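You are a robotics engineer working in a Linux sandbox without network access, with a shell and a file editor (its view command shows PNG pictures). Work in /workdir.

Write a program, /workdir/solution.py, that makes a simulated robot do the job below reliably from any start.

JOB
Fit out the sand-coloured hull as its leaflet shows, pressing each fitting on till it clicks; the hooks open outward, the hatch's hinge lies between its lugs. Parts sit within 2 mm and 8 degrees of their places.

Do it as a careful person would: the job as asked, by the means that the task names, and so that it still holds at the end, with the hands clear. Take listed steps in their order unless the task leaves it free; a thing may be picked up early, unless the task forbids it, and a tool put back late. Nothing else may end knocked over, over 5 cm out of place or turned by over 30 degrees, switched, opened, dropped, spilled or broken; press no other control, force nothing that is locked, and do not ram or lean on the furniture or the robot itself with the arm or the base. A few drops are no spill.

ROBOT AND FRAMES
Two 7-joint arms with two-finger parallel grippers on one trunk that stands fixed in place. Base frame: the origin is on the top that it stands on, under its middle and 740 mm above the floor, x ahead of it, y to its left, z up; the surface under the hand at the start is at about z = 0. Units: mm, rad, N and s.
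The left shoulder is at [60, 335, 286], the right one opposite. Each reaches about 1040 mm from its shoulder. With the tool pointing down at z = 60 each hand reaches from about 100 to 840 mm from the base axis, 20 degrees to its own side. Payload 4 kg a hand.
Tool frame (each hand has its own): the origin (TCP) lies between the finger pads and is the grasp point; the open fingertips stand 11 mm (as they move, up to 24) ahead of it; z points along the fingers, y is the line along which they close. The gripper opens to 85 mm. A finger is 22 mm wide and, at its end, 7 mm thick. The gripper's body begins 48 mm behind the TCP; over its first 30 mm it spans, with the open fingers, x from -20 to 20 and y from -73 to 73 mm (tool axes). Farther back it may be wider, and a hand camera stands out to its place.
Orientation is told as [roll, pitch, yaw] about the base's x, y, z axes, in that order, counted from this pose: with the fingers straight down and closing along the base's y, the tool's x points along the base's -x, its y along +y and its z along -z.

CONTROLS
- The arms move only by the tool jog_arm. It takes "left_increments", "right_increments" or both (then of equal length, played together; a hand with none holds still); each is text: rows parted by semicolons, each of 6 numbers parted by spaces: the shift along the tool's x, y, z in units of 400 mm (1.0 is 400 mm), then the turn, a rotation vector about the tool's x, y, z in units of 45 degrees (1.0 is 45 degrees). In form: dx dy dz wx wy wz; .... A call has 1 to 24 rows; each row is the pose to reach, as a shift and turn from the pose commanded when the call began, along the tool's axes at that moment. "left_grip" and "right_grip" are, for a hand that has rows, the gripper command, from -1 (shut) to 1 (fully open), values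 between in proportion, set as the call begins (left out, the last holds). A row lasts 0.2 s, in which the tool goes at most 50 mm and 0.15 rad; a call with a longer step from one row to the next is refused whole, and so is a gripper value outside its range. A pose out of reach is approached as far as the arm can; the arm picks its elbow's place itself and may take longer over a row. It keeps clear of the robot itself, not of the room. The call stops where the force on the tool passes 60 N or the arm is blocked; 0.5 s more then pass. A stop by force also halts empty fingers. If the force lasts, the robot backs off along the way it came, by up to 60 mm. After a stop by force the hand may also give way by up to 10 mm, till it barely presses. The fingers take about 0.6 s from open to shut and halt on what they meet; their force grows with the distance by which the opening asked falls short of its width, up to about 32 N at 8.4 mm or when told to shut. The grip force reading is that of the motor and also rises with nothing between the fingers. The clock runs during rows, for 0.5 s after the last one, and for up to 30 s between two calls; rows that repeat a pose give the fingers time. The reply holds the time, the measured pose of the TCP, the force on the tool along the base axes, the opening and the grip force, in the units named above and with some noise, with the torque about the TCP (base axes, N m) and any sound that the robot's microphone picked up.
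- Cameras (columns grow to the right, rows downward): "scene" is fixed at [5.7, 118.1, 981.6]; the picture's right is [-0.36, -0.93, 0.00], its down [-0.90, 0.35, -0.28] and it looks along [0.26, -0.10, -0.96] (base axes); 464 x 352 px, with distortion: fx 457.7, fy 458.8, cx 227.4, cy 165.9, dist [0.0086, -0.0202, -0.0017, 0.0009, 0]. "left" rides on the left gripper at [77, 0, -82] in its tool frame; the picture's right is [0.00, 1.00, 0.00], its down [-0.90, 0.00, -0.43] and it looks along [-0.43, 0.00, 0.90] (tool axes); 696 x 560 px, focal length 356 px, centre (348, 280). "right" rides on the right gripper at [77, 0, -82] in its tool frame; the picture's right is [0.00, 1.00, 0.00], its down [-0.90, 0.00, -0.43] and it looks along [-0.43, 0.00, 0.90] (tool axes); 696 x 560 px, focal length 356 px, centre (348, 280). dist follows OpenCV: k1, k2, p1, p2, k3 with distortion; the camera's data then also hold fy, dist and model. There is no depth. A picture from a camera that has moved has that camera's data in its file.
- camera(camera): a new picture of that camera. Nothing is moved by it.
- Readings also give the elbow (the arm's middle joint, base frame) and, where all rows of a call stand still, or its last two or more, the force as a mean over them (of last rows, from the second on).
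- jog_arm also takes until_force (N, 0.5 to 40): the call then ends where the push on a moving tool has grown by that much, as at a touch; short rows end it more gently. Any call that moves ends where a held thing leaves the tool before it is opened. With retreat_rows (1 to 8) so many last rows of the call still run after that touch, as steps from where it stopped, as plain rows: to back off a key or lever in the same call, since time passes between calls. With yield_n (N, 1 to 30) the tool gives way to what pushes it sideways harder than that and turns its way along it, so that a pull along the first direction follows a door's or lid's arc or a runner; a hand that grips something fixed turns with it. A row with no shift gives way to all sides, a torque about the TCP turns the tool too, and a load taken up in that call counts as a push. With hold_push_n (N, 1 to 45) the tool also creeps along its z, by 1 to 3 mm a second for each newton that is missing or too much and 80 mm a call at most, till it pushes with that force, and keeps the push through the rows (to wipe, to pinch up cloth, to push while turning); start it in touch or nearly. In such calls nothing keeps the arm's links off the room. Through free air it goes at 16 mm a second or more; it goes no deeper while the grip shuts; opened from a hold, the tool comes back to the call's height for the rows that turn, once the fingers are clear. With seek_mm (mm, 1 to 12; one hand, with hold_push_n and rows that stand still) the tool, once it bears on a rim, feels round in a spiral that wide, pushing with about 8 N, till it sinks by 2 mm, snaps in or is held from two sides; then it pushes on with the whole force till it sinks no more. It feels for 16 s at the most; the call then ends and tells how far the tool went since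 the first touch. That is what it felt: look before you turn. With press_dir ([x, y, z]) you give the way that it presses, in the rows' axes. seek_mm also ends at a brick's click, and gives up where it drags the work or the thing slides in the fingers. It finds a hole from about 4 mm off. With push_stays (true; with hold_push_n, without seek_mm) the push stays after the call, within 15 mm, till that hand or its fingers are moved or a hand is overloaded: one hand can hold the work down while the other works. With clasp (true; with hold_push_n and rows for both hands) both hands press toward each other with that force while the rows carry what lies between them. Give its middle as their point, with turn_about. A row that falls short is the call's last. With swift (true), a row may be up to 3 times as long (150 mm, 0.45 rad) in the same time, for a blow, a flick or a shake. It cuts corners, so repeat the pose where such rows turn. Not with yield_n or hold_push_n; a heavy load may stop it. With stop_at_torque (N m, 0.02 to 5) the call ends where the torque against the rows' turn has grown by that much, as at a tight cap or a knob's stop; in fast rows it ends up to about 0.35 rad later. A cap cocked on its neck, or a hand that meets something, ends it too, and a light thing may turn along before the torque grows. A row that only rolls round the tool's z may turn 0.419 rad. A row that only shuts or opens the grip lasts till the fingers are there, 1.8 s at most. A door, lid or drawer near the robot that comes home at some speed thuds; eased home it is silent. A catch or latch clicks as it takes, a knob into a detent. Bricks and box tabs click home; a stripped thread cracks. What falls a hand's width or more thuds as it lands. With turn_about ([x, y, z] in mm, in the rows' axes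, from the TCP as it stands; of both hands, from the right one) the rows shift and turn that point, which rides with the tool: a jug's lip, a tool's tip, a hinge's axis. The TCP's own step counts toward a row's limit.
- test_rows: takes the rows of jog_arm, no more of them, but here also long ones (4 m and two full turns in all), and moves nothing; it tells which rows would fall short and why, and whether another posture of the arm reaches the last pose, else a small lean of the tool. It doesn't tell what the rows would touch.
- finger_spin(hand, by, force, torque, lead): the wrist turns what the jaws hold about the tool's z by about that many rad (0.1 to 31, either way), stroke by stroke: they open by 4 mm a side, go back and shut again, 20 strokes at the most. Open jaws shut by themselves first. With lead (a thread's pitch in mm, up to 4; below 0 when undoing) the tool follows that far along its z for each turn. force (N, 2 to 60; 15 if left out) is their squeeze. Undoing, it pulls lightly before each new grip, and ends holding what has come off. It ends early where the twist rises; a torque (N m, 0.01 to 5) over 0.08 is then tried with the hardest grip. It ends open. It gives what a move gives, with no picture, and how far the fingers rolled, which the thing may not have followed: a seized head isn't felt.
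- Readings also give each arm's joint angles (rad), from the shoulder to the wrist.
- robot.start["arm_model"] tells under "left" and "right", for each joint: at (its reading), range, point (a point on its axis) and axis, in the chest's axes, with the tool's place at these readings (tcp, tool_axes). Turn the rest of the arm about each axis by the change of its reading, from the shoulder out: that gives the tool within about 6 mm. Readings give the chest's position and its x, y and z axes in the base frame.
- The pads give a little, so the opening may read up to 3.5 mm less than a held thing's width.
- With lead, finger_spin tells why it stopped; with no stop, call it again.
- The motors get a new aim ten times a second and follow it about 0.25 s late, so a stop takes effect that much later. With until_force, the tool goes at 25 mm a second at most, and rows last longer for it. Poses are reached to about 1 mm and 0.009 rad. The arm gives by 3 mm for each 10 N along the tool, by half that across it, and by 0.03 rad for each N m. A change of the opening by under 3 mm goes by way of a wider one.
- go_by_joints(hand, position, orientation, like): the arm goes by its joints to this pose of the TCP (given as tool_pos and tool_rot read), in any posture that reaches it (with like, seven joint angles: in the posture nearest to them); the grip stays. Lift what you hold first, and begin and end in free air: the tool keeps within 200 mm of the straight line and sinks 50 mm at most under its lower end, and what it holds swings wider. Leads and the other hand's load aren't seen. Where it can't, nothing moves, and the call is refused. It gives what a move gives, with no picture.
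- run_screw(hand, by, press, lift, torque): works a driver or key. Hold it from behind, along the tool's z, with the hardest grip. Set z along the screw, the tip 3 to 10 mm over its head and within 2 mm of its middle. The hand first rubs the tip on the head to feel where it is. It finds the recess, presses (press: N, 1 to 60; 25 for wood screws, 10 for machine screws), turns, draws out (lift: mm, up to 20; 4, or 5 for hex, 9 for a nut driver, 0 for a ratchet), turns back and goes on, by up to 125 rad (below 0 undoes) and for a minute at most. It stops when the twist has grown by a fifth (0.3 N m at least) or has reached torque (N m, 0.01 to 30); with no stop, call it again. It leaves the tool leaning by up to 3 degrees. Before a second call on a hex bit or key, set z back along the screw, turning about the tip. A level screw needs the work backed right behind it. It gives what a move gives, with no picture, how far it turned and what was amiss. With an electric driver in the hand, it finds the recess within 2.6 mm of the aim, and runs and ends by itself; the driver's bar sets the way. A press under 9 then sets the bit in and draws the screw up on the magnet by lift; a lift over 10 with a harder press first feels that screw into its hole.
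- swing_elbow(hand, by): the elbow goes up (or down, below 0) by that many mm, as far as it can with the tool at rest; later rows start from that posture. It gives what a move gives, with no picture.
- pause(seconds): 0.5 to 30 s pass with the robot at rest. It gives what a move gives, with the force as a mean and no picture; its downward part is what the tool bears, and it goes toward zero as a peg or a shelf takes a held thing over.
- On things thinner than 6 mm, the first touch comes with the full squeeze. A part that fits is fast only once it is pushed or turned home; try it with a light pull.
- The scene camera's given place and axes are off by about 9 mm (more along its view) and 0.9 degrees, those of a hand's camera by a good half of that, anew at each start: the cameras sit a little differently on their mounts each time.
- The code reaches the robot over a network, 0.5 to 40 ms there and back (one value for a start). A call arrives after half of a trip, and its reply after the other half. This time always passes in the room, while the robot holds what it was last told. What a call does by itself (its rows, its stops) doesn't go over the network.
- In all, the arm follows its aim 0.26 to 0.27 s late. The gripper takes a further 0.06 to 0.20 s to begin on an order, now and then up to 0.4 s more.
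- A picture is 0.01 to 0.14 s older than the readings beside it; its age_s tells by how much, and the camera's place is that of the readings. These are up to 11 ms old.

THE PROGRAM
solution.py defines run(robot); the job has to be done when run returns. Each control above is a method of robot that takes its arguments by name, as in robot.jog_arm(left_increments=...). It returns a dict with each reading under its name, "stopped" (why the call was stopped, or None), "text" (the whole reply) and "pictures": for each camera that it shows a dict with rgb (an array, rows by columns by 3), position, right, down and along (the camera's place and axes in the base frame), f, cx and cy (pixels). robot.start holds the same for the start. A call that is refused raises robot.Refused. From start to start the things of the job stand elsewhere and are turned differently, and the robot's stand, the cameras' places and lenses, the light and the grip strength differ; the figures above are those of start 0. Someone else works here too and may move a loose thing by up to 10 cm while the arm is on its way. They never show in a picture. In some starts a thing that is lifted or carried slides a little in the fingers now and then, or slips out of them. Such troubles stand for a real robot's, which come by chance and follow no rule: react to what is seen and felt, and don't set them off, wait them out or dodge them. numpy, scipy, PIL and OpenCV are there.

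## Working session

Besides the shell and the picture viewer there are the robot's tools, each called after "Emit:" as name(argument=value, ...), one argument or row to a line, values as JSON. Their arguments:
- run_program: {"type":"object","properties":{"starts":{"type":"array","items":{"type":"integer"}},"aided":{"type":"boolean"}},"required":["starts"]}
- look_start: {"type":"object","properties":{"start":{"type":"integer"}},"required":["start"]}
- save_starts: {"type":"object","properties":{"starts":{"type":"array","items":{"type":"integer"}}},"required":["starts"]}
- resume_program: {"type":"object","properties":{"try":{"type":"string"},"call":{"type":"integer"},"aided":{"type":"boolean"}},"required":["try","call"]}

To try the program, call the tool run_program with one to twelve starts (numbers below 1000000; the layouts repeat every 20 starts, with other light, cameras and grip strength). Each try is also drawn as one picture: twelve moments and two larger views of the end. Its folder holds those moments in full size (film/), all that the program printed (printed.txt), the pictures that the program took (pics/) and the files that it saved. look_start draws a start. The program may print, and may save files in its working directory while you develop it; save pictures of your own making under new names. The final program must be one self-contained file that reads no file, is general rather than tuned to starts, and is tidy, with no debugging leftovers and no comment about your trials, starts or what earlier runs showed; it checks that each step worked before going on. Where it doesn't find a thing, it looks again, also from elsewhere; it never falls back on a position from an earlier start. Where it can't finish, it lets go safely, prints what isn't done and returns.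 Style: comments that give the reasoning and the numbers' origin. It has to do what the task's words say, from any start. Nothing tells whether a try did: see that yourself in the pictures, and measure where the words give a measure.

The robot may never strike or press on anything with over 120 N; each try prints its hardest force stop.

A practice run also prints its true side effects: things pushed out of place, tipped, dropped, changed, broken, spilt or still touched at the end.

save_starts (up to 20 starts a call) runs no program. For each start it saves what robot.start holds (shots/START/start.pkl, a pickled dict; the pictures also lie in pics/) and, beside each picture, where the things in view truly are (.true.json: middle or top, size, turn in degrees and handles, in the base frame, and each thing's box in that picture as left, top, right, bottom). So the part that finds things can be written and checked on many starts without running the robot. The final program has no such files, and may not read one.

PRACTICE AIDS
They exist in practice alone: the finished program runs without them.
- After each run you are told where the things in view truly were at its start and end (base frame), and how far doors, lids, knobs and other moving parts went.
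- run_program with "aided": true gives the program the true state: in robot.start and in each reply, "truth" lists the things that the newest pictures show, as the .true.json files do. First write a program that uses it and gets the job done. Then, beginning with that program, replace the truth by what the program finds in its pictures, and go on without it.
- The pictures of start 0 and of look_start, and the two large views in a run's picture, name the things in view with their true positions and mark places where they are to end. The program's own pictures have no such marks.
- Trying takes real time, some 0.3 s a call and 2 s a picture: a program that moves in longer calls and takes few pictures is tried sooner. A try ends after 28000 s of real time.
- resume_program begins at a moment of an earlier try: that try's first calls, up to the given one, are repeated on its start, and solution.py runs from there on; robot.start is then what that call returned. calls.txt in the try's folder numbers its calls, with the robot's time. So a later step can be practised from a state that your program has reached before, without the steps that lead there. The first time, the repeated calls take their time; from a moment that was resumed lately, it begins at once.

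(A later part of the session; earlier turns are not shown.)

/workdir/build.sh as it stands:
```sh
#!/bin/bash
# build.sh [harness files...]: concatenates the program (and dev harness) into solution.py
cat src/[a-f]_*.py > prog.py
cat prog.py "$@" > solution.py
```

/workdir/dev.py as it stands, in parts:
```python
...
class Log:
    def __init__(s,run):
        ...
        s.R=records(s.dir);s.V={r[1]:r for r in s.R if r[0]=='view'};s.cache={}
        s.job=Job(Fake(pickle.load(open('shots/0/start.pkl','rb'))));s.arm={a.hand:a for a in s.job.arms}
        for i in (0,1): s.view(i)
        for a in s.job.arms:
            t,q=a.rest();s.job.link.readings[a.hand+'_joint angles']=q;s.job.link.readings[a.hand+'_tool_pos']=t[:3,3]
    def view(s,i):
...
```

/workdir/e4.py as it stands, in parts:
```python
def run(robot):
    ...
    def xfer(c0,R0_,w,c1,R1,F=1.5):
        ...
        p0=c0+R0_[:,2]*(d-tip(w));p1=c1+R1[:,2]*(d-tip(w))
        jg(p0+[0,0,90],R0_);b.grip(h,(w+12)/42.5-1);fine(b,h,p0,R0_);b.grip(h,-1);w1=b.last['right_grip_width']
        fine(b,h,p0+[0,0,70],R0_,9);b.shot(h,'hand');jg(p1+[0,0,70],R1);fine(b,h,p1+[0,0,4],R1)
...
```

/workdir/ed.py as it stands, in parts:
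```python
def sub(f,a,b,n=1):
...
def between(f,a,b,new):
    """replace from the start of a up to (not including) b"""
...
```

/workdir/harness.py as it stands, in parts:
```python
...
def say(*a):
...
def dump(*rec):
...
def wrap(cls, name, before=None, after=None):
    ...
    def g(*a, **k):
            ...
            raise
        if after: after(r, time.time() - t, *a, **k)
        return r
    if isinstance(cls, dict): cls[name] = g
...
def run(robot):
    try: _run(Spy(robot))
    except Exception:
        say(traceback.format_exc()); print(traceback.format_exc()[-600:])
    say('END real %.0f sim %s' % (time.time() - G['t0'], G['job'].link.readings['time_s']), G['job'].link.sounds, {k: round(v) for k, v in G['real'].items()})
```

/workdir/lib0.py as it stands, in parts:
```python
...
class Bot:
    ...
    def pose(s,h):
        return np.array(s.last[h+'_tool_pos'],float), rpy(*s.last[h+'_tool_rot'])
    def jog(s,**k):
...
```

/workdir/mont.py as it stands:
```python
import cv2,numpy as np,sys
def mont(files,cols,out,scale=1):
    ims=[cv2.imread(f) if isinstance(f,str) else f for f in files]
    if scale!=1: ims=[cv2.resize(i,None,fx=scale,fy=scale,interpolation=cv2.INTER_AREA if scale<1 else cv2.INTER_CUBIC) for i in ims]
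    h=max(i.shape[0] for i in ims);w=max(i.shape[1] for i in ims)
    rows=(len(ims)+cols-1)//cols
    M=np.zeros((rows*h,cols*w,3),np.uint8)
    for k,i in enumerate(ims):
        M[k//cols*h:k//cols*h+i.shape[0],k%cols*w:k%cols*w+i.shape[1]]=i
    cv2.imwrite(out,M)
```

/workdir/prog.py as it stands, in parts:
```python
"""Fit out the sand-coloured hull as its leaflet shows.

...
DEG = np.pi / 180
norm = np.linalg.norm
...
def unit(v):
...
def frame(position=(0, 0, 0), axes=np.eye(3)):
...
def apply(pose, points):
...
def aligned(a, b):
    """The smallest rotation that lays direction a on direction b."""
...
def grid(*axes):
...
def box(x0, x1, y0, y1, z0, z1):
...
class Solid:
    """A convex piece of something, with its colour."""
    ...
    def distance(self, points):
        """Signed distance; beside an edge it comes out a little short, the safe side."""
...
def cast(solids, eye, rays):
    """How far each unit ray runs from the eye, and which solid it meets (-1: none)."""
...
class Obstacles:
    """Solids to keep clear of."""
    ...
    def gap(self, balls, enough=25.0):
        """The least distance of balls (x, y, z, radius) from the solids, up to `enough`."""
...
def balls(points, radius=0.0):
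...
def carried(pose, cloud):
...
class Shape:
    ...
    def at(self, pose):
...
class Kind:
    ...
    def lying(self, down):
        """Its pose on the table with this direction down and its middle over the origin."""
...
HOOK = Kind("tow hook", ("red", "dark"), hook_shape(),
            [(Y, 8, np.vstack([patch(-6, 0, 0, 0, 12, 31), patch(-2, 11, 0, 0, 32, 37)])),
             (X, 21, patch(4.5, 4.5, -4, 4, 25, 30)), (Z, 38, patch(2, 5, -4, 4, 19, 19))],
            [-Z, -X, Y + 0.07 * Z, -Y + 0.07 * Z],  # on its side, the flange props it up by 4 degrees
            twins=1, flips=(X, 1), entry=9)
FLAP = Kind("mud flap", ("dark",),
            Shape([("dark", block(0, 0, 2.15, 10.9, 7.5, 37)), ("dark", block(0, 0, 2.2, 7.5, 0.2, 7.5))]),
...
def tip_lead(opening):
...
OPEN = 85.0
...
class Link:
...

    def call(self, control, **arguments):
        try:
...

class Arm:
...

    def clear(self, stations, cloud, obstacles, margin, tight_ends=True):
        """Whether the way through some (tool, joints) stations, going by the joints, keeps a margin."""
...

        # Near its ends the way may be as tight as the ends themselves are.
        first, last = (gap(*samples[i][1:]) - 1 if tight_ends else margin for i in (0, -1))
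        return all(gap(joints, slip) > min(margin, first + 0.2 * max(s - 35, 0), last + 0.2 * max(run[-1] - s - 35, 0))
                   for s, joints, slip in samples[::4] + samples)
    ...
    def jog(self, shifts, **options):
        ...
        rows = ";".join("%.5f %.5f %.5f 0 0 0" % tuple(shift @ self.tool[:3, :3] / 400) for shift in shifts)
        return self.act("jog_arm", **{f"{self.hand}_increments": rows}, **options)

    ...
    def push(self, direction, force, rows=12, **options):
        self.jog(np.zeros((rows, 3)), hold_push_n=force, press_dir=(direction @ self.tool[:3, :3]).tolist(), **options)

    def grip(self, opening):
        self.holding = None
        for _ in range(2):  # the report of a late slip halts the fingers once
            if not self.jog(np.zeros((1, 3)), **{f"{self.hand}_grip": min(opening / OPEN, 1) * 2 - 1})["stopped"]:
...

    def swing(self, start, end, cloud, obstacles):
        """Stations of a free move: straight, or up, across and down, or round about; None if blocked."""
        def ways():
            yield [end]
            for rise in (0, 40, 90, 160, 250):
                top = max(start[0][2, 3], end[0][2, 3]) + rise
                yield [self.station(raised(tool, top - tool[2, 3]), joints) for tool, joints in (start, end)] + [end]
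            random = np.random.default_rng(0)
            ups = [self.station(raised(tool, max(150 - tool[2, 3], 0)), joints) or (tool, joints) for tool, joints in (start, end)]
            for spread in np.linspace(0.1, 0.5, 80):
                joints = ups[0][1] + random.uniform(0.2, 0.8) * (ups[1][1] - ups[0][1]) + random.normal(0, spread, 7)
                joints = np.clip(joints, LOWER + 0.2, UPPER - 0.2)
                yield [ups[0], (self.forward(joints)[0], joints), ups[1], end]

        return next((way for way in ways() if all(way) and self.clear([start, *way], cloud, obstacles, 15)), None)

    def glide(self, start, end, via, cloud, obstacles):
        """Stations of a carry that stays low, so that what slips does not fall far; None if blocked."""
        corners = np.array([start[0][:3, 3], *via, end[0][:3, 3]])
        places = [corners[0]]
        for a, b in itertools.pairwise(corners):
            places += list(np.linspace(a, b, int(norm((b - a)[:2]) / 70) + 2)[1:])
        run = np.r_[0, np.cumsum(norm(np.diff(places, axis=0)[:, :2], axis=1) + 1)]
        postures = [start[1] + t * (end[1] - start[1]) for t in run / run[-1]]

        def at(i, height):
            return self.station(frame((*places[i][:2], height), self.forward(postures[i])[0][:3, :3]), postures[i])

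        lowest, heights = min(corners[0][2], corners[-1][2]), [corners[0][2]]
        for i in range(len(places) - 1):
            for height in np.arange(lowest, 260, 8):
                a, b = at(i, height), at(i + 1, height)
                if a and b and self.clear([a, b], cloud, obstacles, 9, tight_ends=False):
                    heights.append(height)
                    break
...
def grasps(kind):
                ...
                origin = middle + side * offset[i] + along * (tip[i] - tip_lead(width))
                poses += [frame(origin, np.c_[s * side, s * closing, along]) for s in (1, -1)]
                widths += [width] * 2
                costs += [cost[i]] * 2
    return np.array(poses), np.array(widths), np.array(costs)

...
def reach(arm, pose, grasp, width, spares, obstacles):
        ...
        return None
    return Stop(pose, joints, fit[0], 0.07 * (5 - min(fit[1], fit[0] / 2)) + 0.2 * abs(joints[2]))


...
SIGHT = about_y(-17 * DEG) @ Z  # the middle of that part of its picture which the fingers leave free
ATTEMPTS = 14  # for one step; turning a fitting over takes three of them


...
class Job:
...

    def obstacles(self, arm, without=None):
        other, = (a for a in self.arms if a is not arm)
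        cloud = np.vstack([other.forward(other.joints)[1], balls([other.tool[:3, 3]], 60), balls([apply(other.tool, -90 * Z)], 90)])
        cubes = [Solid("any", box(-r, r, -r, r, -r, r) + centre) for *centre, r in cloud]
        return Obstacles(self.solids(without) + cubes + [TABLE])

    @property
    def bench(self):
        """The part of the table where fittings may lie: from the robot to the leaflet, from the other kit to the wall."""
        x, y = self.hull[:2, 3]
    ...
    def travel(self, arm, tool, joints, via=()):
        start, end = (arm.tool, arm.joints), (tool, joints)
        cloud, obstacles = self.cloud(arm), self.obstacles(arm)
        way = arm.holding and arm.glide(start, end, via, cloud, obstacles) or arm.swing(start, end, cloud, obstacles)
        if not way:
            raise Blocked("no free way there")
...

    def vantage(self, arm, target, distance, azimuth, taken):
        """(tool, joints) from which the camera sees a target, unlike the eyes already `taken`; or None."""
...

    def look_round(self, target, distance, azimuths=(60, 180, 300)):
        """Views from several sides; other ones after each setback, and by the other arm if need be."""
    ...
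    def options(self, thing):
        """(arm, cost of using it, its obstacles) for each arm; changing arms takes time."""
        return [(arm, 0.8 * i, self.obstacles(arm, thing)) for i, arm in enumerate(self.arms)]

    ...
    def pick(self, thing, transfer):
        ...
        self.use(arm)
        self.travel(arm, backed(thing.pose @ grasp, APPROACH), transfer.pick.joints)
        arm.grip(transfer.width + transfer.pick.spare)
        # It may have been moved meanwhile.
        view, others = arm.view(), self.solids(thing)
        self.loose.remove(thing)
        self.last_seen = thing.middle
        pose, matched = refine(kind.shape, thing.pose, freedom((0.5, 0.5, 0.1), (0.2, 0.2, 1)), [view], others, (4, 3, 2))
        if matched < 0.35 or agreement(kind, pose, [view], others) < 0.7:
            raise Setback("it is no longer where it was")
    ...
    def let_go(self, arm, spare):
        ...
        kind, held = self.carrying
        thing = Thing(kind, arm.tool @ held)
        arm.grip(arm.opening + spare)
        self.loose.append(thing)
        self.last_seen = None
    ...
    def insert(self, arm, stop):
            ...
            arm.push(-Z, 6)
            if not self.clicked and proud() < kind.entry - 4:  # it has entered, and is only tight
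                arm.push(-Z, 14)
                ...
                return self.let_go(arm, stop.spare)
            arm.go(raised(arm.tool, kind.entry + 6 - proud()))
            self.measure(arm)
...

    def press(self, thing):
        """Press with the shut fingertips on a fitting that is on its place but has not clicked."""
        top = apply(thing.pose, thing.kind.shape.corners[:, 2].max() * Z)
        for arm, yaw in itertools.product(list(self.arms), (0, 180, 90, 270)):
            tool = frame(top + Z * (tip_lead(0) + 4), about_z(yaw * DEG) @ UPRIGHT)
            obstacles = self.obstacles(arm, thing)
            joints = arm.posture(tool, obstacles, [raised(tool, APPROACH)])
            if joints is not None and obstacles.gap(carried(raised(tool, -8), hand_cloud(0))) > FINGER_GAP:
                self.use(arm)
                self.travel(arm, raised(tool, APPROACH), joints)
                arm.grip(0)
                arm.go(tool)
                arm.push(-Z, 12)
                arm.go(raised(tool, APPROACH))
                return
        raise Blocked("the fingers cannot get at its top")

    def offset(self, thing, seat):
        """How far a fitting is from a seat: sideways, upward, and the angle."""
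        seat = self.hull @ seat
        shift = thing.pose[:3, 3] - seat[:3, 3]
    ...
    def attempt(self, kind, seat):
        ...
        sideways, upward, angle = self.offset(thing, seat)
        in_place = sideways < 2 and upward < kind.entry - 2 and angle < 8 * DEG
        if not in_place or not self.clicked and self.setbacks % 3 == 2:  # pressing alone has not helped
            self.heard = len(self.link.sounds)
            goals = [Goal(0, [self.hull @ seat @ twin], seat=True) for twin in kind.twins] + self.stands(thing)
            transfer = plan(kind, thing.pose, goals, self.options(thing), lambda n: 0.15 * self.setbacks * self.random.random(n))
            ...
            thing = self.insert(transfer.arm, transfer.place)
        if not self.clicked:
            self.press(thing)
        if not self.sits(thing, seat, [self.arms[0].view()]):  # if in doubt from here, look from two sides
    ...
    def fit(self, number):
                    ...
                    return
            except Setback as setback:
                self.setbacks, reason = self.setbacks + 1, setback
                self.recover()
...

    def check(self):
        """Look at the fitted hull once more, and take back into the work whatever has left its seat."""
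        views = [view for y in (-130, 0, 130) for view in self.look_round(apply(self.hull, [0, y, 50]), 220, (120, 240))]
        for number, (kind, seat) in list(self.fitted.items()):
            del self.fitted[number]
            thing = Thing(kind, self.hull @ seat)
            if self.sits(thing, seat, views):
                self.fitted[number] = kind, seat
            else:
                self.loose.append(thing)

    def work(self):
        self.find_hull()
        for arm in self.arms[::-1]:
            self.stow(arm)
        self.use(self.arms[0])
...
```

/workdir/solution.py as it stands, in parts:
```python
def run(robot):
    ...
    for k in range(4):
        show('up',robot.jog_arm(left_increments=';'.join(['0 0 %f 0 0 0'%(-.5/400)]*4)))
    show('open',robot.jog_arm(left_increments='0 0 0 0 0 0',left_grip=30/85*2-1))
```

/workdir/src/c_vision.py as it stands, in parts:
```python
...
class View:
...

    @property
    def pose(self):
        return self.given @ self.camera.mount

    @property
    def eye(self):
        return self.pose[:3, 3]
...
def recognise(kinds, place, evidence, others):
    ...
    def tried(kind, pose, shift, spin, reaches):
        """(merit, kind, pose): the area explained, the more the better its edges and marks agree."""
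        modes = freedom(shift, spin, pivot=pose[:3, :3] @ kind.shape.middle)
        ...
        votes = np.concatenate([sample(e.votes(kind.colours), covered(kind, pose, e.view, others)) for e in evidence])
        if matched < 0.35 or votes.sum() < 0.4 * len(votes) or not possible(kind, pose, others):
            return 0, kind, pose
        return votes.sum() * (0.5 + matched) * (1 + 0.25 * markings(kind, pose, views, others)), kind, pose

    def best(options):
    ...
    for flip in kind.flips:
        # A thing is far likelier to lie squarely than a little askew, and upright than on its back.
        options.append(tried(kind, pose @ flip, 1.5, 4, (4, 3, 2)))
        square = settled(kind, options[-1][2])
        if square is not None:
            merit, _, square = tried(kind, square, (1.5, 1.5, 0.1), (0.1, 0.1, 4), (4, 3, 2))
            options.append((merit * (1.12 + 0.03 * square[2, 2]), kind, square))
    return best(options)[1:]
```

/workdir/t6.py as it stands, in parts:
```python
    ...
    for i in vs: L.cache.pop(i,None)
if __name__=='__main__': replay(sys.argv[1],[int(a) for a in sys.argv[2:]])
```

```bash
cd /workdir; cat > p1.py <<'EOF'
from ed import *
# vision
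sub('C','''        """(merit, kind, pose): the area explained, the more the better its edges and marks agree."""''','''        """(merit, kind, pose): the area explained, weighted by how well edges and marks agree.  Upright wins a tie."""''')
sub('C','''if matched < 0.35 or votes.sum()''','''if matched < 0.5 or votes.sum()''')
sub('C','''        return votes.sum() * (0.5 + matched) * (1 + 0.25 * markings(kind, pose, views, others)), kind, pose
''','''        weight = (0.5 + matched) * (1 + 0.25 * markings(kind, pose, views, others)) * (1 + 0.03 * pose[2, 2])
        return votes.sum() * weight, kind, pose
''')
sub('C','''        # A thing is far likelier to lie squarely than a little askew, and upright than on its back.
''','')
sub('C','''        if square is not None:
''','''        if square is not None:  # a thing is far likelier to lie squarely than a little askew
''')
sub('C','''merit * (1.12 + 0.03 * square[2, 2])''','''1.12 * merit''')
# plan
sub('E','''                poses += [frame(origin, np.c_[s * side, s * closing, along]) for s in (1, -1)]
                widths += [width] * 2
                costs += [cost[i]] * 2
''','''                for s in (1, -1):  # the camera on either side; over a hook's mouth, the bend hides its peg
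                    poses.append(frame(origin, np.c_[s * side, s * closing, along]))
                    widths.append(width)
                    costs.append(cost[i] + 0.4 * (kind is HOOK) * max(s * side[0], 0))
''')
sub('E','''    return Stop(pose, joints, fit[0], 0.07 * (5 - min(fit[1], fit[0] / 2)) + 0.2 * abs(joints[2]))
''','''    cramped, stretched = 5 - min(fit[1], fit[0] / 2), max(1 - joints[3], 0)
    return Stop(pose, joints, fit[0], 0.07 * cramped + 3 * stretched + 0.2 * abs(joints[2]))
''')
# arm
sub('D','''    def call(self, control''','''    @property
    def fast(self):
        """How many fittings have clicked on and not popped off again."""
        return len(self.sounds) - 2 * self.sounds.count("pop")

    def call(self, control''')
sub('D','''    def grip(self, opening):
        self.holding = None
''','''    def ease(self):
        """Take back all but 1 N of a push.  Opening the fingers under load gives a jerk that can undo a click."""
        load = self.reading("ft_force")[2]
        if load > 2.5:
            self.jog([Z * 0.35 * (load - 1) * share for share in (0.4, 0.8, 1, 1)])  # the arm gives 0.35 mm per N

    def grip(self, opening):
        self.holding = None
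''')
# job
between('F','    def obstacles(self, arm','    @property\n    def bench','''    def obstacles(self, arm, without=None):
        """What an arm must keep clear of.  Before the idle one moves, the other will have been stowed."""
        other, = (a for a in self.arms if a is not arm)
        tool, links = other.forward(other.joints if arm is self.arms[0] else other.rest()[1])
        cloud = np.vstack([links, balls(apply(tool, [0 * Z, -90 * Z]), [60, 90])])
        cubes = [Solid("any", box(-r, r, -r, r, -r, r) + centre) for *centre, r in cloud]
        return Obstacles(self.solids(without) + cubes + [TABLE])

''')
between('F','    def vantage(self','    def look_round','''    def vantages(self, arm, target, distance, azimuth, taken):
        """Stations from which the camera sees a target, the best first, unlike the eyes already `taken`."""
        obstacles, cloud = self.obstacles(arm), hand_cloud(OPEN)
        for far, swerve, slant, spin in VANTAGES:
            outward = about_z(azimuth + swerve * DEG) @ about_y(slant * DEG) @ Z
            if any(unit(eye - target) @ outward > np.cos(24 * DEG) for eye in taken):
                continue
            axes = about_z(azimuth + (swerve + spin + 180) * DEG) @ UPRIGHT
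            axes = aligned(axes @ SIGHT, -outward) @ axes
            eye = target + outward * distance * far
            tool = frame(eye - axes @ EYE, axes)
            joints = arm.posture(tool, obstacles)
            if (joints is not None and obstacles.gap(carried(tool, cloud)) > 20
                    and cast(obstacles.solids, eye, -outward[None])[0][0] > distance * far - 45):
                yield tool, joints

    def look(self, arm, target, distance, azimuths):
        """Views of a target from about these azimuths (degrees), as many as the arm can get."""
        if arm.opening < OPEN - 5:
            arm.grip(OPEN)
        views = []
        for azimuth in azimuths:
            stations = self.vantages(arm, np.array(target, float), distance, azimuth * DEG, [v.eye for v in views])
            for station in itertools.islice(stations, 8):
                with contextlib.suppress(Blocked):
                    self.travel(arm, *station)
                    views.append(arm.view())
                    break
        return views

''')
sub('F','''ATTEMPTS = 14  # for one step; turning a fitting over takes three of them
''','''ATTEMPTS = 20  # for one step; turning a fitting over takes three of them

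# Ways to look at a place, the best first: (times as far, degrees round it, degrees off the vertical, degrees of roll).
VANTAGES = sorted(grid([1, 1.25, 1.55], [0, 25, -25, 50, -50, 90, -90, 135, -135, 180], [35, 22, 45], [0, 40, -40, 90, -90, 180]),
                  key=lambda way: abs(way - [0, 0, 35, 0]) @ [150, 1, 2, 0.2])
''')
sub('F','''        """(arm, cost of using it, its obstacles) for each arm; changing arms takes time."""
        return [(arm, 0.8 * i, self.obstacles(arm, thing)) for i, arm in enumerate(self.arms)]''','''        """(arm, cost of using it, its obstacles) for each arm.  Changing arms takes time, but may get round a setback."""
        return [(arm, 0.6 * (i != (self.setbacks % 3 == 2)), self.obstacles(arm, thing)) for i, arm in enumerate(self.arms)]''')
sub('F','''        if matched < 0.35 or agreement(kind, pose, [view], others) < 0.7:''','''        if matched < 0.55 - 0.04 * self.setbacks or agreement(kind, pose, [view], others) < 0.7:''')
sub('F','''        thing = Thing(kind, arm.tool @ held)
        arm.grip(arm.opening + spare)''','''        thing = Thing(kind, arm.tool @ held)
        arm.ease()
        arm.grip(arm.opening + spare)''')
between('F','''            if not self.clicked and proud() < kind.entry - 4:''','''            arm.go(raised(arm.tool, kind.entry + 6''','''            if not self.clicked and proud() > kind.entry - 4 and feel_round:
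                arm.push(-Z, 10, rows=2, seek_mm=3)
            if not self.clicked and proud() < kind.entry - 4:  # it has entered and is only tight, or else has slid
                arm.push(-Z, 14)
                if not self.clicked:
                    self.measure(arm)
            if self.clicked or proud() < 2:
                return self.let_go(arm, stop.spare)
''')
between('F','    def press(self, thing)','    def offset(self','''    def press(self, thing):
        """Press with the shut fingertips on a fitting that is on its place but has not clicked."""
        top = apply(thing.pose, thing.kind.shape.corners[:, 2].max() * Z)
        for lean, arm, yaw in itertools.product((0, 20, -20), list(self.arms), (0, 180, 90, 270)):
            axes = about_z(yaw * DEG) @ UPRIGHT @ about_y(lean * DEG)
            tool = frame(top + 4 * Z - axes @ [-11 * np.sign(lean), 0, tip_lead(0)], axes)  # leaning, its low edge presses
            obstacles = self.obstacles(arm, thing)
            joints = arm.posture(tool, obstacles, [raised(tool, APPROACH)])
            if joints is not None and obstacles.gap(carried(raised(tool, -8), hand_cloud(0))) > FINGER_GAP:
                with contextlib.suppress(Blocked):
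                    self.use(arm)
                    self.travel(arm, raised(tool, APPROACH), joints)
                    arm.grip(0)
                    arm.go(tool)
                    arm.push(-Z, 12)
                    arm.go(raised(tool, APPROACH))
                    return
        raise Blocked("the fingers cannot get at its top")

''')
between('F','''        in_place = sideways < 2''','''            self.heard = len(self.link.sounds)
''','''        entered = sideways < 3.5 and upward < kind.entry - 2 and angle < 15 * DEG
        if not entered or not self.clicked and self.setbacks % 3 == 2:  # pressing alone has not helped
''')
between('F','''        if not self.clicked:
            raise Setback("it has not clicked")''','''        self.loose.remove(thing)
        return True''','''        # If it clicked once and pressing brings no second click, then what popped since was another fitting.
        if not set(self.link.sounds[self.heard:]) - {"pop"}:
            raise Setback("it has not clicked")
''')
between('F','    def check(self)','    def work(self)','''    def check(self):
        """Look at the fitted hull once more, and take back into the work whatever has left its seat."""
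        views = [view for y in (-130, 0, 130) for view in self.look_round(apply(self.hull, [0, y, 50]), 220, (120, 240))]
        for number, (kind, seat) in reversed(list(self.fitted.items())):
            del self.fitted[number]
            thing = Thing(kind, self.hull @ seat)
            self.loose.append(thing)
            if self.sits(thing, seat, views):
                if self.link.fast <= len(self.fitted):  # one of them has popped since it clicked
                    with contextlib.suppress(Setback):
                        self.press(thing)
                self.loose.remove(thing)
                self.fitted[number] = kind, seat

''')
sub('F','''            except Setback as setback:
                self.setbacks, reason''','''            except (Setback, ValueError) as setback:  # the latter: pictures that give nothing to compute with
                self.setbacks, reason''')
sub('F','''    except Setback as setback:
        print(f"Stopped''','''    except (Setback, ValueError) as setback:
        print(f"Stopped''')
sub('harness.py','''            raise
        if after''','''            raise
        except Exception:
            if name == 'attempt': say('XX BUG', traceback.format_exc())
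            raise
        if after''')
EOF
python3 p1.py; ./build.sh harness.py; python3 -c "
import json
for s in range(20):
    T=json.load(open(f'shots/{s}/pics/000_scene.true.json'))
    T=T['things'] if isinstance(T,dict) else T
    if s==0: print(T[0])
    print(s,' '.join('%s(%d,%d)'%(t['name'].split()[-1][:3],*t['centre'][:2]) for t in T if t['name'].startswith('large') and 'flap' not in t['name'] or 'rack' in t['name']))
"
```

```text
{'name': 'large mud flap', 'centre': [277.0, 317.0, 27.0], 'size': [5.0, 22.0, 37.0], 'yaw': -85.0, 'tilt': 0, 'foot_top_z': [8.0, 45.0], 'box': [95, 198, 104, 210]}
0 hoo(290,170) hoo(293,134) whe(163,-157) pla(206,228) cov(274,-117) box(179,56) hul(415,65) rac(285,228)
1 hoo(294,202) hoo(302,99) whe(233,100) pla(242,-69) cov(210,219) box(272,19) hul(415,115)
2 hoo(288,66) hoo(260,159) whe(366,374) pla(223,1) cov(300,4) box(269,-99) hul(415,115) rac(275,251)
3 hoo(285,143) hoo(218,16) whe(295,50) pla(177,-172) cov(390,-196) box(142,112) hul(415,65) rac(269,212)
4 hoo(271,115) hoo(268,79) whe(235,-113) pla(187,97) cov(202,231) box(149,26) hul(415,65) rac(274,172)
5 hoo(278,78) hoo(302,140) whe(160,227) pla(172,-50) cov(289,-109) box(251,-40) hul(415,65) rac(261,233)
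6 hoo(204,-100) hoo(277,-60) whe(359,288) pla(192,47) cov(170,-51) box(222,-215) hul(415,65) rac(241,205)
7 hoo(242,160) hoo(240,124) whe(317,178) pla(164,-179) cov(205,18) box(363,-176) hul(415,65) rac(247,217)
8 hoo(276,54) hoo(284,114) whe(214,192) pla(367,-185) cov(274,-106) box(178,-56) hul(415,65) rac(296,207)
9 hoo(267,15) hoo(277,67) whe(271,-39) pla(162,-179) cov(144,103) box(235,-97) rac(281,160) hul(415,65)
10 hoo(271,367) hoo(298,215) whe(242,576) pla(51,128) cov(242,204) box(149,175) hul(415,265) rac(267,424)
11 hoo(238,66) hoo(238,133) whe(216,-11) pla(289,-122) cov(161,61) box(202,-86) hul(415,65) rac(286,229)
12 hoo(255,-60) hoo(239,74) whe(135,224) pla(271,-129) cov(151,-2) box(158,103) hul(415,65) rac(287,233)
13 hoo(252,265) hoo(251,229) whe(315,105) pla(182,-111) cov(244,125) box(452,-75) hul(415,165) rac(252,323)
14 hoo(258,133) hoo(250,98) whe(212,-70) pla(115,30) cov(129,169) box(213,-179) hul(415,65) rac(271,189)
15 hoo(274,179) hoo(280,144) whe(244,-69) pla(441,-191) cov(163,52) box(230,-193) hul(415,65) rac(263,235)
16 hoo(183,-11) hoo(129,42) whe(342,325) pla(199,-167) cov(114,-30) box(308,-186) hul(315,65) rac(154,132)
17 hoo(231,40) hoo(310,96) whe(149,-165) pla(271,-120) cov(202,-35) box(201,198) hul(415,65) rac(288,163)
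18 hoo(278,138) hoo(315,75) whe(193,113) pla(333,-180) cov(168,190) box(256,-143) hul(415,65) rac(271,195)
19 hoo(228,156) hoo(228,7) whe(300,-26) pla(74,-206) cov(132,-113) box(294,-140) hul(415,65) rac(247,210)
```

```bash
cd /workdir; cat > sim.py <<'EOF'
# offline planning test: sim.py seed mode layouts...   mode: 0 plain, 1 moved, 2 dropped
from dev import *
import types
def layout(s):
    T=[]
    for c in ('scene','left','right'):
        for t in json.load(open(f'shots/{s}/pics/000_{c}.true.json')):
            if not any(u['name']==t['name'] and norm(np.subtract(u['centre'],t['centre']))<3 for u in T): T.append(t)
    hull=[t for t in T if 'sand-col' in t['name']][0];hull=frame([*hull['centre'][:2],0])
    fl=[t for t in T if 'flap' in t['name']];rk=[t for t in T if 'fittings rack' in t['name']]
    yaw=(fl[0]['yaw']+90)*DEG
    rack=frame([*rk[0]['centre'][:2],0],about_z(yaw)) if rk else frame([*(np.array(max(fl,key=lambda t:t['centre'][1])['centre'])-90*about_z(yaw)@Y)[:2],0],about_z(yaw))
    things=[Thing(FLAP,rack@frame([0,y,8],about_z(-np.pi/2))) for y in (-18,18,54,90)]
    for k in KINDS[:5]:
        for t in T:
            if t['name']=='large '+k.name:
                R=about_z(t['yaw']*DEG)
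                if t['tilt']>20: p=frame([*t['centre'][:2],0],R)@k.lying(Y+.07*Z if t['centre'][2]<9 else -X)
                else: p=frame(np.array(t['centre'])-R@k.shape.middle,R);p[2,3]=8 if p[2,3]>5 else 0
                things.append(Thing(k,p))
    return hull,rack,things
class Bot:
    class Refused(Exception): pass
    def __init__(s): s.start=pickle.load(open('shots/0/start.pkl','rb'));s.r=dict(s.start);s.n=0;s.width=None
    def put(s,hand,tool,like):
        arm=s.arm[hand];q=np.array(like)
        if norm(arm.forward(q)[0][:3,3]-tool[:3,3])>1:
            c=arm.station(tool,q)
            if c is None: raise s.Refused('unreachable')
            q=c[1]
        s.r.update({hand+'_tool_pos':tool[:3,3],hand+'_tool_rot':Rotation.from_matrix(tool[:3,:3]@UPRIGHT).as_euler('xyz'),hand+'_joint angles':q})
    def reply(s,text=''): s.n+=1;return dict(s.r,text=text,stopped=None)
    def go_by_joints(s,hand,position,orientation,like):
        s.put(hand,frame(position,Rotation.from_euler('xyz',orientation).as_matrix()@UPRIGHT),like);return s.reply()
    def jog_arm(s,**a):
        hand='left' if 'left_increments' in a else 'right';arm=s.arm[hand];row=np.array(a[hand+'_increments'].split(';')[-1].split(),float)[:3]*400
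        if 'hold_push_n' in a: s.put(hand,raised(arm.tool,-9),arm.joints);return s.reply('heard: snap')
        if hand+'_grip' in a:
            w=(a[hand+'_grip']+1)/2*85;s.r[hand+'_grip_width']=s.width if s.width and w<s.width else w
        try: s.put(hand,arm.tool@frame(row),arm.joints)
        except s.Refused: pass
        return s.reply()
prog.refine=lambda shape,prior,*a,**k:(prior,1.0)
prog.agreement=lambda *a:1.0
Arm.view=lambda a:types.SimpleNamespace(eye=apply(a.tool,EYE))
def place(j,thing,rng,near,spread,downs):
    others=Obstacles([s for s in j.solids(thing)])
    while True:
        k=thing.kind;p=frame([*(near[:2]+rng.uniform(-spread,spread,2)),0],about_z(rng.uniform(0,7)))@k.lying(downs[rng.integers(len(downs))])
        if others.gap(carried(p,k.cloud))>1 and p[0,3]>30: thing.pose=p;return
class J(Job):
    def study(s,v,a): pass
    def find_hull(s): pass
    def calibrate(s,arm):
        n=sum(len(s.look(arm,apply(s.hull,[0,y,45]),210,az)) for y,az in ((-130, (-90, -170)), (0, (180,)), (130, (170, 90)), (-60, (70,))))
        arm.camera.calibrated=True
        if n<6: s.log.append('cal %s %d'%(arm.hand,n))
    def measure(s,arm): pass
    def sits(s,*a): return True
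    def pick(s,thing,tr):
        s.link.robot.width=tr.width
        try: super().pick(thing,tr)
        except Setback:
            if thing not in s.loose: s.loose.append(thing)
            raise
        finally: s.link.robot.width=None
        s.picks+=1
        if s.mode==2 and s.rng.random()<.4 and not s.dropped:
            s.dropped=True;a,b=thing.middle,tr.place.pose[:3,3];place(s,thing,s.rng,a+(b-a)*s.rng.random(),70,thing.kind.stands);s.loose.append(thing);tr.arm.holding=None
            s.log.append('[%s z%.0f at %s]'%(thing.kind.name,thing.pose[2,2],thing.middle[:2].round()));raise Dropped('')
    def attempt(s,k,seat):
        try: return super().attempt(k,seat)
        except Setback as e:
            if not isinstance(e,Dropped): s.log.append('%s:%s'%(k.name[-5:],e))
            raise
    def fit(s,n):
        s.dropped=False;s.picks=0;prog.ATTEMPTS=8
        try: super().fit(n)
        except Setback as e:
            k=STEPS[n][0];t=min([t for t in s.loose if t.kind is k],key=lambda t:norm(t.middle-(s.hull@STEPS[n][1])[:3,3]))
            s.log.append('FAILED %s %s'%(k.name,t.middle.round()));pickle.dump((s.hull,s.rack,[(t.kind.name,t.pose) for t in s.loose],list(s.fitted),n),open('v/fail_%d_%d_%d.pkl'%(s.seed,s.lay,n),'wb'))
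            s.loose.remove(t);s.fitted[n]=STEPS[n]
        if s.picks>1+s.dropped: s.log.append('picks %d'%s.picks)
def make(lay,seed,mode):
    b=Bot();j=J(b);b.arm={a.hand:a for a in j.arms};j.hull,j.rack,j.loose=layout(lay);j.log=[];j.mode=mode;j.rng=np.random.default_rng(seed*100+lay);j.seed,j.lay=seed,lay
    return j
if __name__=='__main__':
  seed,mode=int(sys.argv[1]),int(sys.argv[2])
  for lay in map(int,sys.argv[3:]):
    j=make(lay,seed,mode);t0=time.time()
    if mode==1:
        for t in j.loose:
            if t.pose[2,3]<3 and t.pose[2,2]>.9: place(j,t,j.rng,t.middle,75,[-Z])
    try: j.work()
    except Setback as e: j.log.append('STOP %s'%e)
    print(lay,len(j.fitted),'%.0fs'%(time.time()-t0),j.link.robot.n,[a.hand[0] for a in j.arms if a.camera.calibrated],' | '.join(j.log),flush=True)
EOF
export OMP_NUM_THREADS=1 OPENBLAS_NUM_THREADS=1; (python3 sim.py 0 0 10 0 1 2 3 4 5 6 7 8 > v/s1.txt 2>&1 &); timeout 560 python3 sim.py 0 0 19 18 17 16 15 14 13 12 11 9 > v/s2.txt 2>&1; cat v/s1.txt v/s2.txt | cut -c1-300
```

```text
Traceback (most recent call last):
  File "/workdir/sim.py", line 90, in <module>
    j=make(lay,seed,mode);t0=time.time()
  File "/workdir/sim.py", line 85, in make
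    b=Bot();j=J(b);b.arm={a.hand:a for a in j.arms};j.hull,j.rack,j.loose=layout(lay);j.log=[];j.mode=mode;j.rng=np.random.default_rng(seed*100+lay);j.seed,j.lay=seed,lay
                                                                          ~~~~~~^^^^^
  File "/workdir/sim.py", line 8, in layout
    if not any(u['name']==t['name'] and norm(np.subtract(u['centre'],t['centre']))<3 for u in T): T.append(t)
           ~~~^^^^^^^^^^^^^^^^^^^^^^^^^^^^^^^^^^^^^^^^^^^^^^^^^^^^^^^^^^^^^^^^^^^^^^^^^^^^^^^^^^
  File "/workdir/sim.py", line 8, in <genexpr>
    if not any(u['name']==t['name'] and norm(np.subtract(u['centre'],t['centre']))<3 for u in T): T.append(t)
               ~^^^^^^^^
TypeError: string indices must be integers, not 'str'
Traceback (most recent call last):
  File "/workdir/sim.py", line 90, in <module>
    j=make(lay,seed,mode);t0=time.time()
  File "/workdir/sim.py", line 85, in make
    b=Bot();j=J(b);b.arm={a.hand:a for a in j.arms};j.hull,j.rack,j.loose=layout(lay);j.log=[];j.mode=mode;j.rng=np.random.default_rng(seed*100+lay);j.seed,j.lay=seed,lay
                                                                          ~~~~~~^^^^^
  File "/workdir/sim.py", line 8, in layout
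    if not any(u['name']==t['name'] and norm(np.subtract(u['centre'],t['centre']))<3 for u in T): T.append(t)
           ~~~^^^^^^^^^^^^^^^^^^^^^^^^^^^^^^^^^^^^^^^^^^^^^^^^^^^^^^^^^^^^^^^^^^^^^^^^^^^^^^^^^^
  File "/workdir/sim.py", line 8, in <genexpr>
    if not any(u['name']==t['name'] and norm(np.subtract(u['centre'],t['centre']))<3 for u in T): T.append(t)
               ~^^^^^^^^
TypeError: string indices must be integers, not 'str'
```

```bash
cd /workdir; sed -i "s/{c}.true.json')):/{c}.true.json'))['things']:/" sim.py; export OMP_NUM_THREADS=1 OPENBLAS_NUM_THREADS=1; (python3 sim.py 0 0 10 0 1 2 3 4 5 6 7 8 > v/s1.txt 2>&1 &); timeout 560 python3 sim.py 0 0 19 18 17 16 15 14 13 12 11 9 > v/s2.txt 2>&1; cat v/s1.txt v/s2.txt | cut -c1-300
```

```text
10 10 55s 263 ['l', 'r'] wheel:no free way there
0 10 11s 242 ['r', 'l'] 
1 10 15s 238 ['l'] 
2 10 16s 237 ['l'] 
3 10 16s 242 ['l'] 
4 10 17s 254 ['r', 'l'] 
5 10 37s 266 ['r', 'l'] wheel:no free way there |  hook:no free way there |  hook:no free way there |  hook:no free way there |  hook:no free way there |  hook:no free way there |  hook:no free way there |  hook:no free way there |  hook:no free way there | FAILED tow hook [302. 140.  10.]
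6 10 16s 243 ['l'] 
7 10 17s 271 ['r', 'l'] wheel:no free way there | wheel:no free way there
19 10 53s 281 ['l'] plate:no free way there | plate:the fingers cannot get at it | plate:the fingers cannot get at it | plate:the fingers cannot get at it | plate:the fingers cannot get at it | plate:the fingers cannot get at it | plate:the fingers cannot get at it | plate:the fingers cannot get at 
18 10 17s 276 ['r', 'l'] picks 2
17 10 17s 239 ['l'] 
16 10 15s 247 ['l'] 
15 10 15s 243 ['l'] 
14 10 21s 241 ['l'] 
13 10 16s 239 ['l'] 
12 10 17s 250 ['r', 'l'] 
11 10 19s 263 ['l'] picks 3
9 10 14s 237 ['l'] 
```

```bash
cd /workdir; cat > s2.py <<'EOF'
from sim import *
import traceback
tv=Job.travel
def travel(s,arm,tool,joints,via=()):
    try: return tv(s,arm,tool,joints,via)
    except Blocked:
        st=[f.name for f in traceback.extract_stack()][-5:-1]
        if 'look' not in st:
            ob=s.obstacles(arm);cl=s.cloud(arm)
            def worst(t,q):
                c=carried(t,cl);l=arm.forward(q)[1]
                g=[(round(float((x.distance(c[:,:3])-c[:,3]).min()),1),round(float((x.distance(l[:,:3])-l[:,3]).min()),1),x.colour,x.low.round().tolist()) for x in ob.solids]
                return min(g),min(g,key=lambda a:a[1])
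            print(st,arm.hand,'op',arm.opening,'\n  from',arm.tool[:3,3],arm.joints,worst(arm.tool,arm.joints),'\n  to',tool[:3,3],joints,worst(tool,joints))
        raise
Job.travel=travel
for lay in map(int,sys.argv[3:]):
    j=make(lay,int(sys.argv[1]),int(sys.argv[2]));prog.STEPS[:]=prog.STEPS[:3];j.check=lambda:None
    j.work();print(lay,j.log[:4])
EOF
export OMP_NUM_THREADS=1; python3 s2.py 0 0 7 10 19 5 2>&1 | cut -c1-250
```

```text
['attempt', 'attempt', 'pick', 'pick'] left op 85.0 
  from [318.37 182.47 100.26] [ 0.19  0.38  0.    2.31 -0.6   0.57 -0.94] ((25.2, 144.9, 'dark', [354.0, -83.0, 8.0]), (123.6, 67.8, 'any', [-485.0, 445.0, 0.0])) 
  to [317.  178.   57.1] [0.53 0.56 0.   2.34 0.   0.24 2.38] ((15.1, 68.4, 'dark', [354.0, -83.0, 8.0]), (49.8, 54.0, 'red', [236.0, 128.0, 36.0]))
['attempt', 'attempt', 'pick', 'pick'] left op 85.0 
  from [317.24 173.33 100.26] [0.77 0.48 0.   2.09 0.29 0.82 0.53] ((23.3, 133.9, 'dark', [354.0, -83.0, 8.0]), (183.5, 80.5, 'any', [2.0, 272.0, 0.0])) 
  to [317.  178.   57.1] [0.53 0.56 0.   2.34 0.   0.24 2.38] ((15.1, 68.4, 'dark', [354.0, -83.0, 8.0]), (49.8, 54.0, 'red', [236.0, 128.0, 36.0]))
7 ['wheel:no free way there', 'wheel:no free way there']
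['inspect', 'look_round', 'use', 'stow'] left op 85.0 
  from [-13.93 184.44  40.79] [ 2.93  0.97 -0.35  2.46  0.98  0.95  2.65] ((24.9, 53.7, 'any', [2.0, 272.0, 0.0]), (24.9, 53.7, 'any', [2.0, 272.0, 0.0])) 
  to [586.61 266.5  667.07] [0.12 0.   0.   1.1  0.   1.1  2.5 ] ((303.3, 253.0, 'any', [-485.0, 645.0, 0.0]), (329.5, 104.2, 'any', [2.0, 272.0, 0.0]))
['attempt', 'attempt', 'pick', 'pick'] left op 85.0 
  from [268.67 557.86  94.62] [-0.43  0.39  0.    2.41  1.01  0.48  1.83] ((21.6, 141.7, 'dark', [250.0, 511.0, 16.0]), (128.3, 88.5, 'any', [2.0, 272.0, 0.0])) 
  to [242.  576.   57.1] [-0.93  0.57  0.    2.32  0.    0.26  2.  ] ((10.6, 13.0, 'any', [-485.0, 645.0, 0.0]), (10.6, 13.0, 'any', [-485.0, 645.0, 0.0]))
10 ['wheel:no free way there']
['attempt', 'attempt', 'insert', 'carry'] left op 44.0 
  from [  70.4  -204.62   44.34] [ 1.25  0.91 -0.7   1.59  0.91  0.96  1.18] ((3.6, 28.1, 'any', [2.0, -388.0, 0.0]), (65.0, 23.4, 'any', [-47.0, -47.0, 0.0])) 
  to [415.    36.63  95.34] [0.77 0.68 0.   1.63 0.15 0.96 0.7 ] ((13.7, 138.1, 'pin', [412.0, 52.0, 53.0]), (348.5, 57.3, 'any', [2.0, 272.0, 0.0]))
['fit', 'recover', 'set_down', 'carry'] left op 44.0 
  from [  70.4  -204.62   59.34] [ 1.25  0.89 -0.7   1.58  0.88  0.98  1.21] ((3.6, 28.1, 'any', [2.0, -388.0, 0.0]), (65.0, 20.1, 'any', [-47.0, -47.0, 0.0])) 
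  to [138.34  -1.93  38.34] [ 1.24  0.62  0.    2.08 -0.21  0.58 -0.53] ((12.8, 141.5, 'table', [-300.0, -900.0, -50.0]), (29.1, 45.6, 'any', [0.0, -28.0, 70.0]))
19 ['plate:no free way there', 'plate:the fingers cannot get at it', 'plate:the fingers cannot get at it', 'plate:the fingers cannot get at it']
['attempt', 'attempt', 'pick', 'pick'] right op 85.0 
  from [422.48  25.56 162.83] [0.85 0.81 0.   1.15 0.11 1.48 0.35] ((85.5, 196.5, 'dark', [354.0, -83.0, 8.0]), (417.5, 39.0, 'any', [2.0, -388.0, 0.0])) 
  to [162.78 225.88  55.1 ] [ 1.39  0.91  0.    1.4   0.    0.84 -1.77] ((29.5, 32.0, 'any', [2.0, 272.0, 0.0]), (155.4, 11.3, 'any', [-47.0, -47.0, 0.0]))
5 ['wheel:no free way there']
```

```bash
cd /workdir; cat > p1.py <<'EOF'
from ed import *
sub('D','''        # Near its ends the way may be as tight as the ends themselves are.
        first, last = (gap(*samples[i][1:]) - 1 if tight_ends else margin for i in (0, -1))
''','''        # Near its ends the way may be a little tighter than the ends themselves, as it bows.
        first, last = (0.6 * gap(*samples[i][1:]) - 0.3 if tight else margin for i, tight in zip((0, -1), tight_ends))
''')
sub('D','''margin, tight_ends=True):''','''margin, tight_ends=(True, True)):''')
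sub('D','''            for height in np.arange(lowest, 260, 8):
                a, b = at(i, height), at(i + 1, height)
                if a and b and self.clear([a, b], cloud, obstacles, 9, tight_ends=False):
''','''            # Beside something too tall to lift it over, the first or last leg has to be a tight one.
            for tight, height in itertools.product((False, True), np.arange(lowest, 260, 8)):
                a, b = at(i, height), at(i + 1, height)
                if a and b and self.clear([a, b], cloud, obstacles, 9, (tight and i == 0, tight and i == len(places) - 2)):
''')
sub('F','''        self.travel(arm, backed(thing.pose @ grasp, APPROACH), transfer.pick.joints)
        arm.grip(transfer.width + transfer.pick.spare)
''','''        arm.grip(transfer.width + transfer.pick.spare)
        self.travel(arm, backed(thing.pose @ grasp, APPROACH), transfer.pick.joints)
''')
sub('E','''    cramped, stretched = 5 - min(fit[1], fit[0] / 2), max(1 - joints[3], 0)
''','''    cramped = 5 - min(fit[1], fit[0] / 2) + 0.5 * (12 - obstacles.gap(carried(tool, PALM), 12))
    stretched = max(1 - joints[3], 0)
''')
sub('sim.py','''        try: s.put(hand,arm.tool@frame(row),arm.joints)''','''        if (arm.tool@frame(row))[2,3]<5: row*=0
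        try: s.put(hand,arm.tool@frame(row),arm.joints)''')
EOF
python3 p1.py; ./build.sh harness.py; export OMP_NUM_THREADS=1 OPENBLAS_NUM_THREADS=1; (python3 sim.py 0 0 10 5 7 8 19 > v/s1.txt 2>&1; python3 sim.py 1 1 0 1 2 3 4 5 6 7 8 9 >> v/s1.txt 2>&1 ) & timeout 560 python3 sim.py 1 1 19 18 17 16 15 14 13 12 11 10 > v/s2.txt 2>&1; wait; cat v/s1.txt v/s2.txt | cut -c1-260
```

```text
10 10 56s 260 ['l', 'r'] 
5 10 23s 265 ['r', 'l'] wheel:no free way there
7 10 13s 250 ['l'] 
8 10 13s 243 ['l'] 
19 10 20s 235 ['l'] 
0 10 28s 253 ['r', 'l'] 
1 10 20s 236 ['l'] 
2 10 17s 236 ['l'] 
3 10 22s 252 ['l']  hook:no free way there
4 10 17s 239 ['l'] 
5 10 19s 276 ['r', 'l']  hook:no free way there |  hook:no free way there |  hook:no free way there |  hook:no free way there
6 10 17s 237 ['l'] 
7 10 14s 243 ['l'] 
8 10 16s 237 ['l'] 
9 10 16s 241 ['l'] 
19 10 39s 253 ['l'] cover:no free way there
18 10 19s 276 ['r', 'l'] picks 2
17 10 17s 233 ['l'] 
16 10 16s 248 ['l'] 
15 10 14s 246 ['l'] 
14 10 17s 241 ['l'] e box:no free way there
13 10 16s 247 ['l'] 
12 10 18s 237 ['l'] 
11 10 22s 268 ['l'] picks 3
10 10 28s 251 ['l'] wheel:no free way there
```

```bash
cd /workdir; sed -i 's/prog.STEPS\[:\]=prog.STEPS\[:3\];j.check=lambda:None/j.check=lambda:None\n    if int(sys.argv[2])==1:\n        for t in j.loose:\n            if t.pose[2,3]<3 and t.pose[2,2]>.9: place(j,t,j.rng,t.middle,75,[-Z])/' s2.py; export OMP_NUM_THREADS=1; (python3 s2.py 1 1 3 5 > v/s1.txt 2>&1 &) ; python3 s2.py 1 1 19 14 10 2>&1 | cut -c1-230; head -8 v/s1.txt | cut -c1-230
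```

```text
['attempt', 'attempt', 'pick', 'pick'] left op 50.0 
  from [101.37 -95.82  93.49] [ 1.28  0.72 -0.35  1.63  0.28  1.08  1.43] ((17.4, 84.1, 'any', [0.0, -28.0, 70.0]), (27.6, 22.1, 'any', [-47.0, -47.0, 0.0])) 
  to [ 95.31 -71.67  55.46] [ 1.25  0.71  0.    2.   -0.65  0.59 -0.84] ((12.3, 21.4, 'any', [0.0, -28.0, 70.0]), (12.3, 21.4, 'any', [0.0, -28.0, 70.0]))
19 ['cover:no free way there']
['attempt', 'attempt', 'pick', 'pick'] left op 54.0 
  from [ 153.11 -197.75   98.62] [ 1.09  0.72 -0.7   1.86  1.21  0.78  0.38] ((42.8, 76.7, 'any', [2.0, -388.0, 0.0]), (67.8, 13.5, 'any', [-47.0, -47.0, 0.0])) 
  to [ 154.39 -229.99   69.77] [ 1.22  0.92 -0.35  1.38  0.35  0.91 -1.73] ((26.9, 23.5, 'any', [2.0, -388.0, 0.0]), (26.9, 23.5, 'any', [2.0, -388.0, 0.0]))
14 ['e box:no free way there']
['attempt', 'attempt', 'pick', 'pick'] left op 44.00000000000001 
  from [210.62 565.66 129.85] [-0.47  0.32  0.    2.36  0.76  0.73  0.71] ((44.0, 85.6, 'any', [-485.0, 645.0, 0.0]), (44.0, 85.6, 'any', [-485.0, 645.0, 0.0])) 
  to [188.41 592.83  54.63] [-0.79  0.61  0.    2.45  1.44  0.35  0.24] ((13.6, 35.2, 'any', [-485.0, 645.0, 0.0]), (13.6, 35.2, 'any', [-485.0, 645.0, 0.0]))
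10 ['wheel:no free way there']
['attempt', 'attempt', 'pick', 'pick'] left op 22.000000000000004 
  from [156.61 -24.45 112.21] [ 1.03  0.65 -0.7   1.88  0.66  1.12  0.24] ((22.5, 21.1, 'any', [-47.0, -47.0, 0.0]), (22.5, 21.1, 'any', [-47.0, -47.0, 0.0])) 
  to [155.44 -22.8   81.6 ] [1.31 0.56 0.   2.11 0.   0.47 1.44] ((12.3, 41.1, 'any', [-47.0, -47.0, 0.0]), (12.3, 41.1, 'any', [-47.0, -47.0, 0.0]))
3 [' hook:no free way there']
['attempt', 'attempt', 'pick', 'pick'] right op 22.000000000000004 
  from [422.48  25.56 162.83] [0.85 0.81 0.   1.15 0.11 1.48 0.35] ((73.3, 196.5, 'dark', [354.0, -83.0, 8.0]), (417.5, 39.0, 'any', [2.0, -388.0, 0.0])) 
  to [255.1  135.07  50.91] [ 1.16  1.1  -0.7   1.86  1.66  1.45  0.38] ((12.2, 66.1, 'white', [255.0, 135.0, 5.0]), (56.9, 17.1, 'any', [-47.0, -47.0, 0.0]))
['attempt', 'attempt', 'pick', 'pick'] right op 22.000000000000004 
```

```bash
cd /workdir; cat > p1.py <<'EOF'
from ed import *
between('D','    def swing(self','    def glide(self','''    def swing(self, start, end, cloud, obstacles):
        """Stations of a free move: straight, or up, across and down; None if blocked."""
        tops = max(start[0][2, 3], end[0][2, 3]) + np.array([0, 40, 90, 160, 250])
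        ways = [[end]] + [[self.station(raised(tool, top - tool[2, 3]), joints) for tool, joints in (start, end)] + [end]
                          for top in tops]
        return next((way for way in ways if all(way) and self.clear([start, *way], cloud, obstacles, 15)), None)

    def explore(self, start, end, cloud, obstacles):
        """Stations of a roundabout move, found by growing trees of free moves from both ends; None if blocked."""
        def nearest(tree, joints):
            return min(tree, key=lambda way: norm(way[-1][1] - joints))

        def free(a, b):
            return self.clear([a[-1], b[-1]], cloud, obstacles, 15, (len(a) == 1, len(b) == 1))

        random, trees = np.random.default_rng(0), ([[start]], [[end]])
        for side in (0, 1) * 200:
            aim = random.dirichlet(np.ones(3)) @ [start[1], end[1], self.rest()[1]] + random.normal(0, 0.3, 7)
            stem = nearest(trees[side], aim)
            joints = np.clip(aim + random.uniform(0.2, 0.9) * (stem[-1][1] - aim), LOWER + 0.15, UPPER - 0.15)
            branch = stem + [(self.forward(joints)[0], joints)]
            if free(branch, branch) and free(stem, branch):
                trees[side].append(branch)
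                other = nearest(trees[1 - side], joints)
                if free(branch, other):
                    first, second = (other, branch) if side else (branch, other)
                    return first[1:] + second[::-1]
        return None

''')
sub('F','''        start, end = (arm.tool, arm.joints), (tool, joints)
        cloud, obstacles = self.cloud(arm), self.obstacles(arm)
        way = arm.holding and arm.glide(start, end, via, cloud, obstacles) or arm.swing(start, end, cloud, obstacles)
''','''        problem = (arm.tool, arm.joints), (tool, joints), self.cloud(arm), self.obstacles(arm)
        way = arm.holding and arm.glide(*problem, via) or arm.swing(*problem) or arm.explore(*problem)
''')
sub('D','''    def glide(self, start, end, via, cloud, obstacles):''','''    def glide(self, start, end, cloud, obstacles, via):''')
EOF
python3 p1.py; ./build.sh harness.py; export OMP_NUM_THREADS=1 OPENBLAS_NUM_THREADS=1; (python3 sim.py 1 1 3 5 > v/s1.txt 2>&1; python3 sim.py 2 2 0 1 2 3 4 5  >> v/s1.txt 2>&1 ) & (python3 sim.py 1 1 19 14 10 > v/s2.txt 2>&1;  python3 sim.py 2 2 10 13 16 19 >> v/s2.txt 2>&1); wait; cat v/s1.txt v/s2.txt | cut -c1-520
```

```text
Still running in the background as job /tmp/bash_jobs.1000/d33ca88b0508 (pid 4759).
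```

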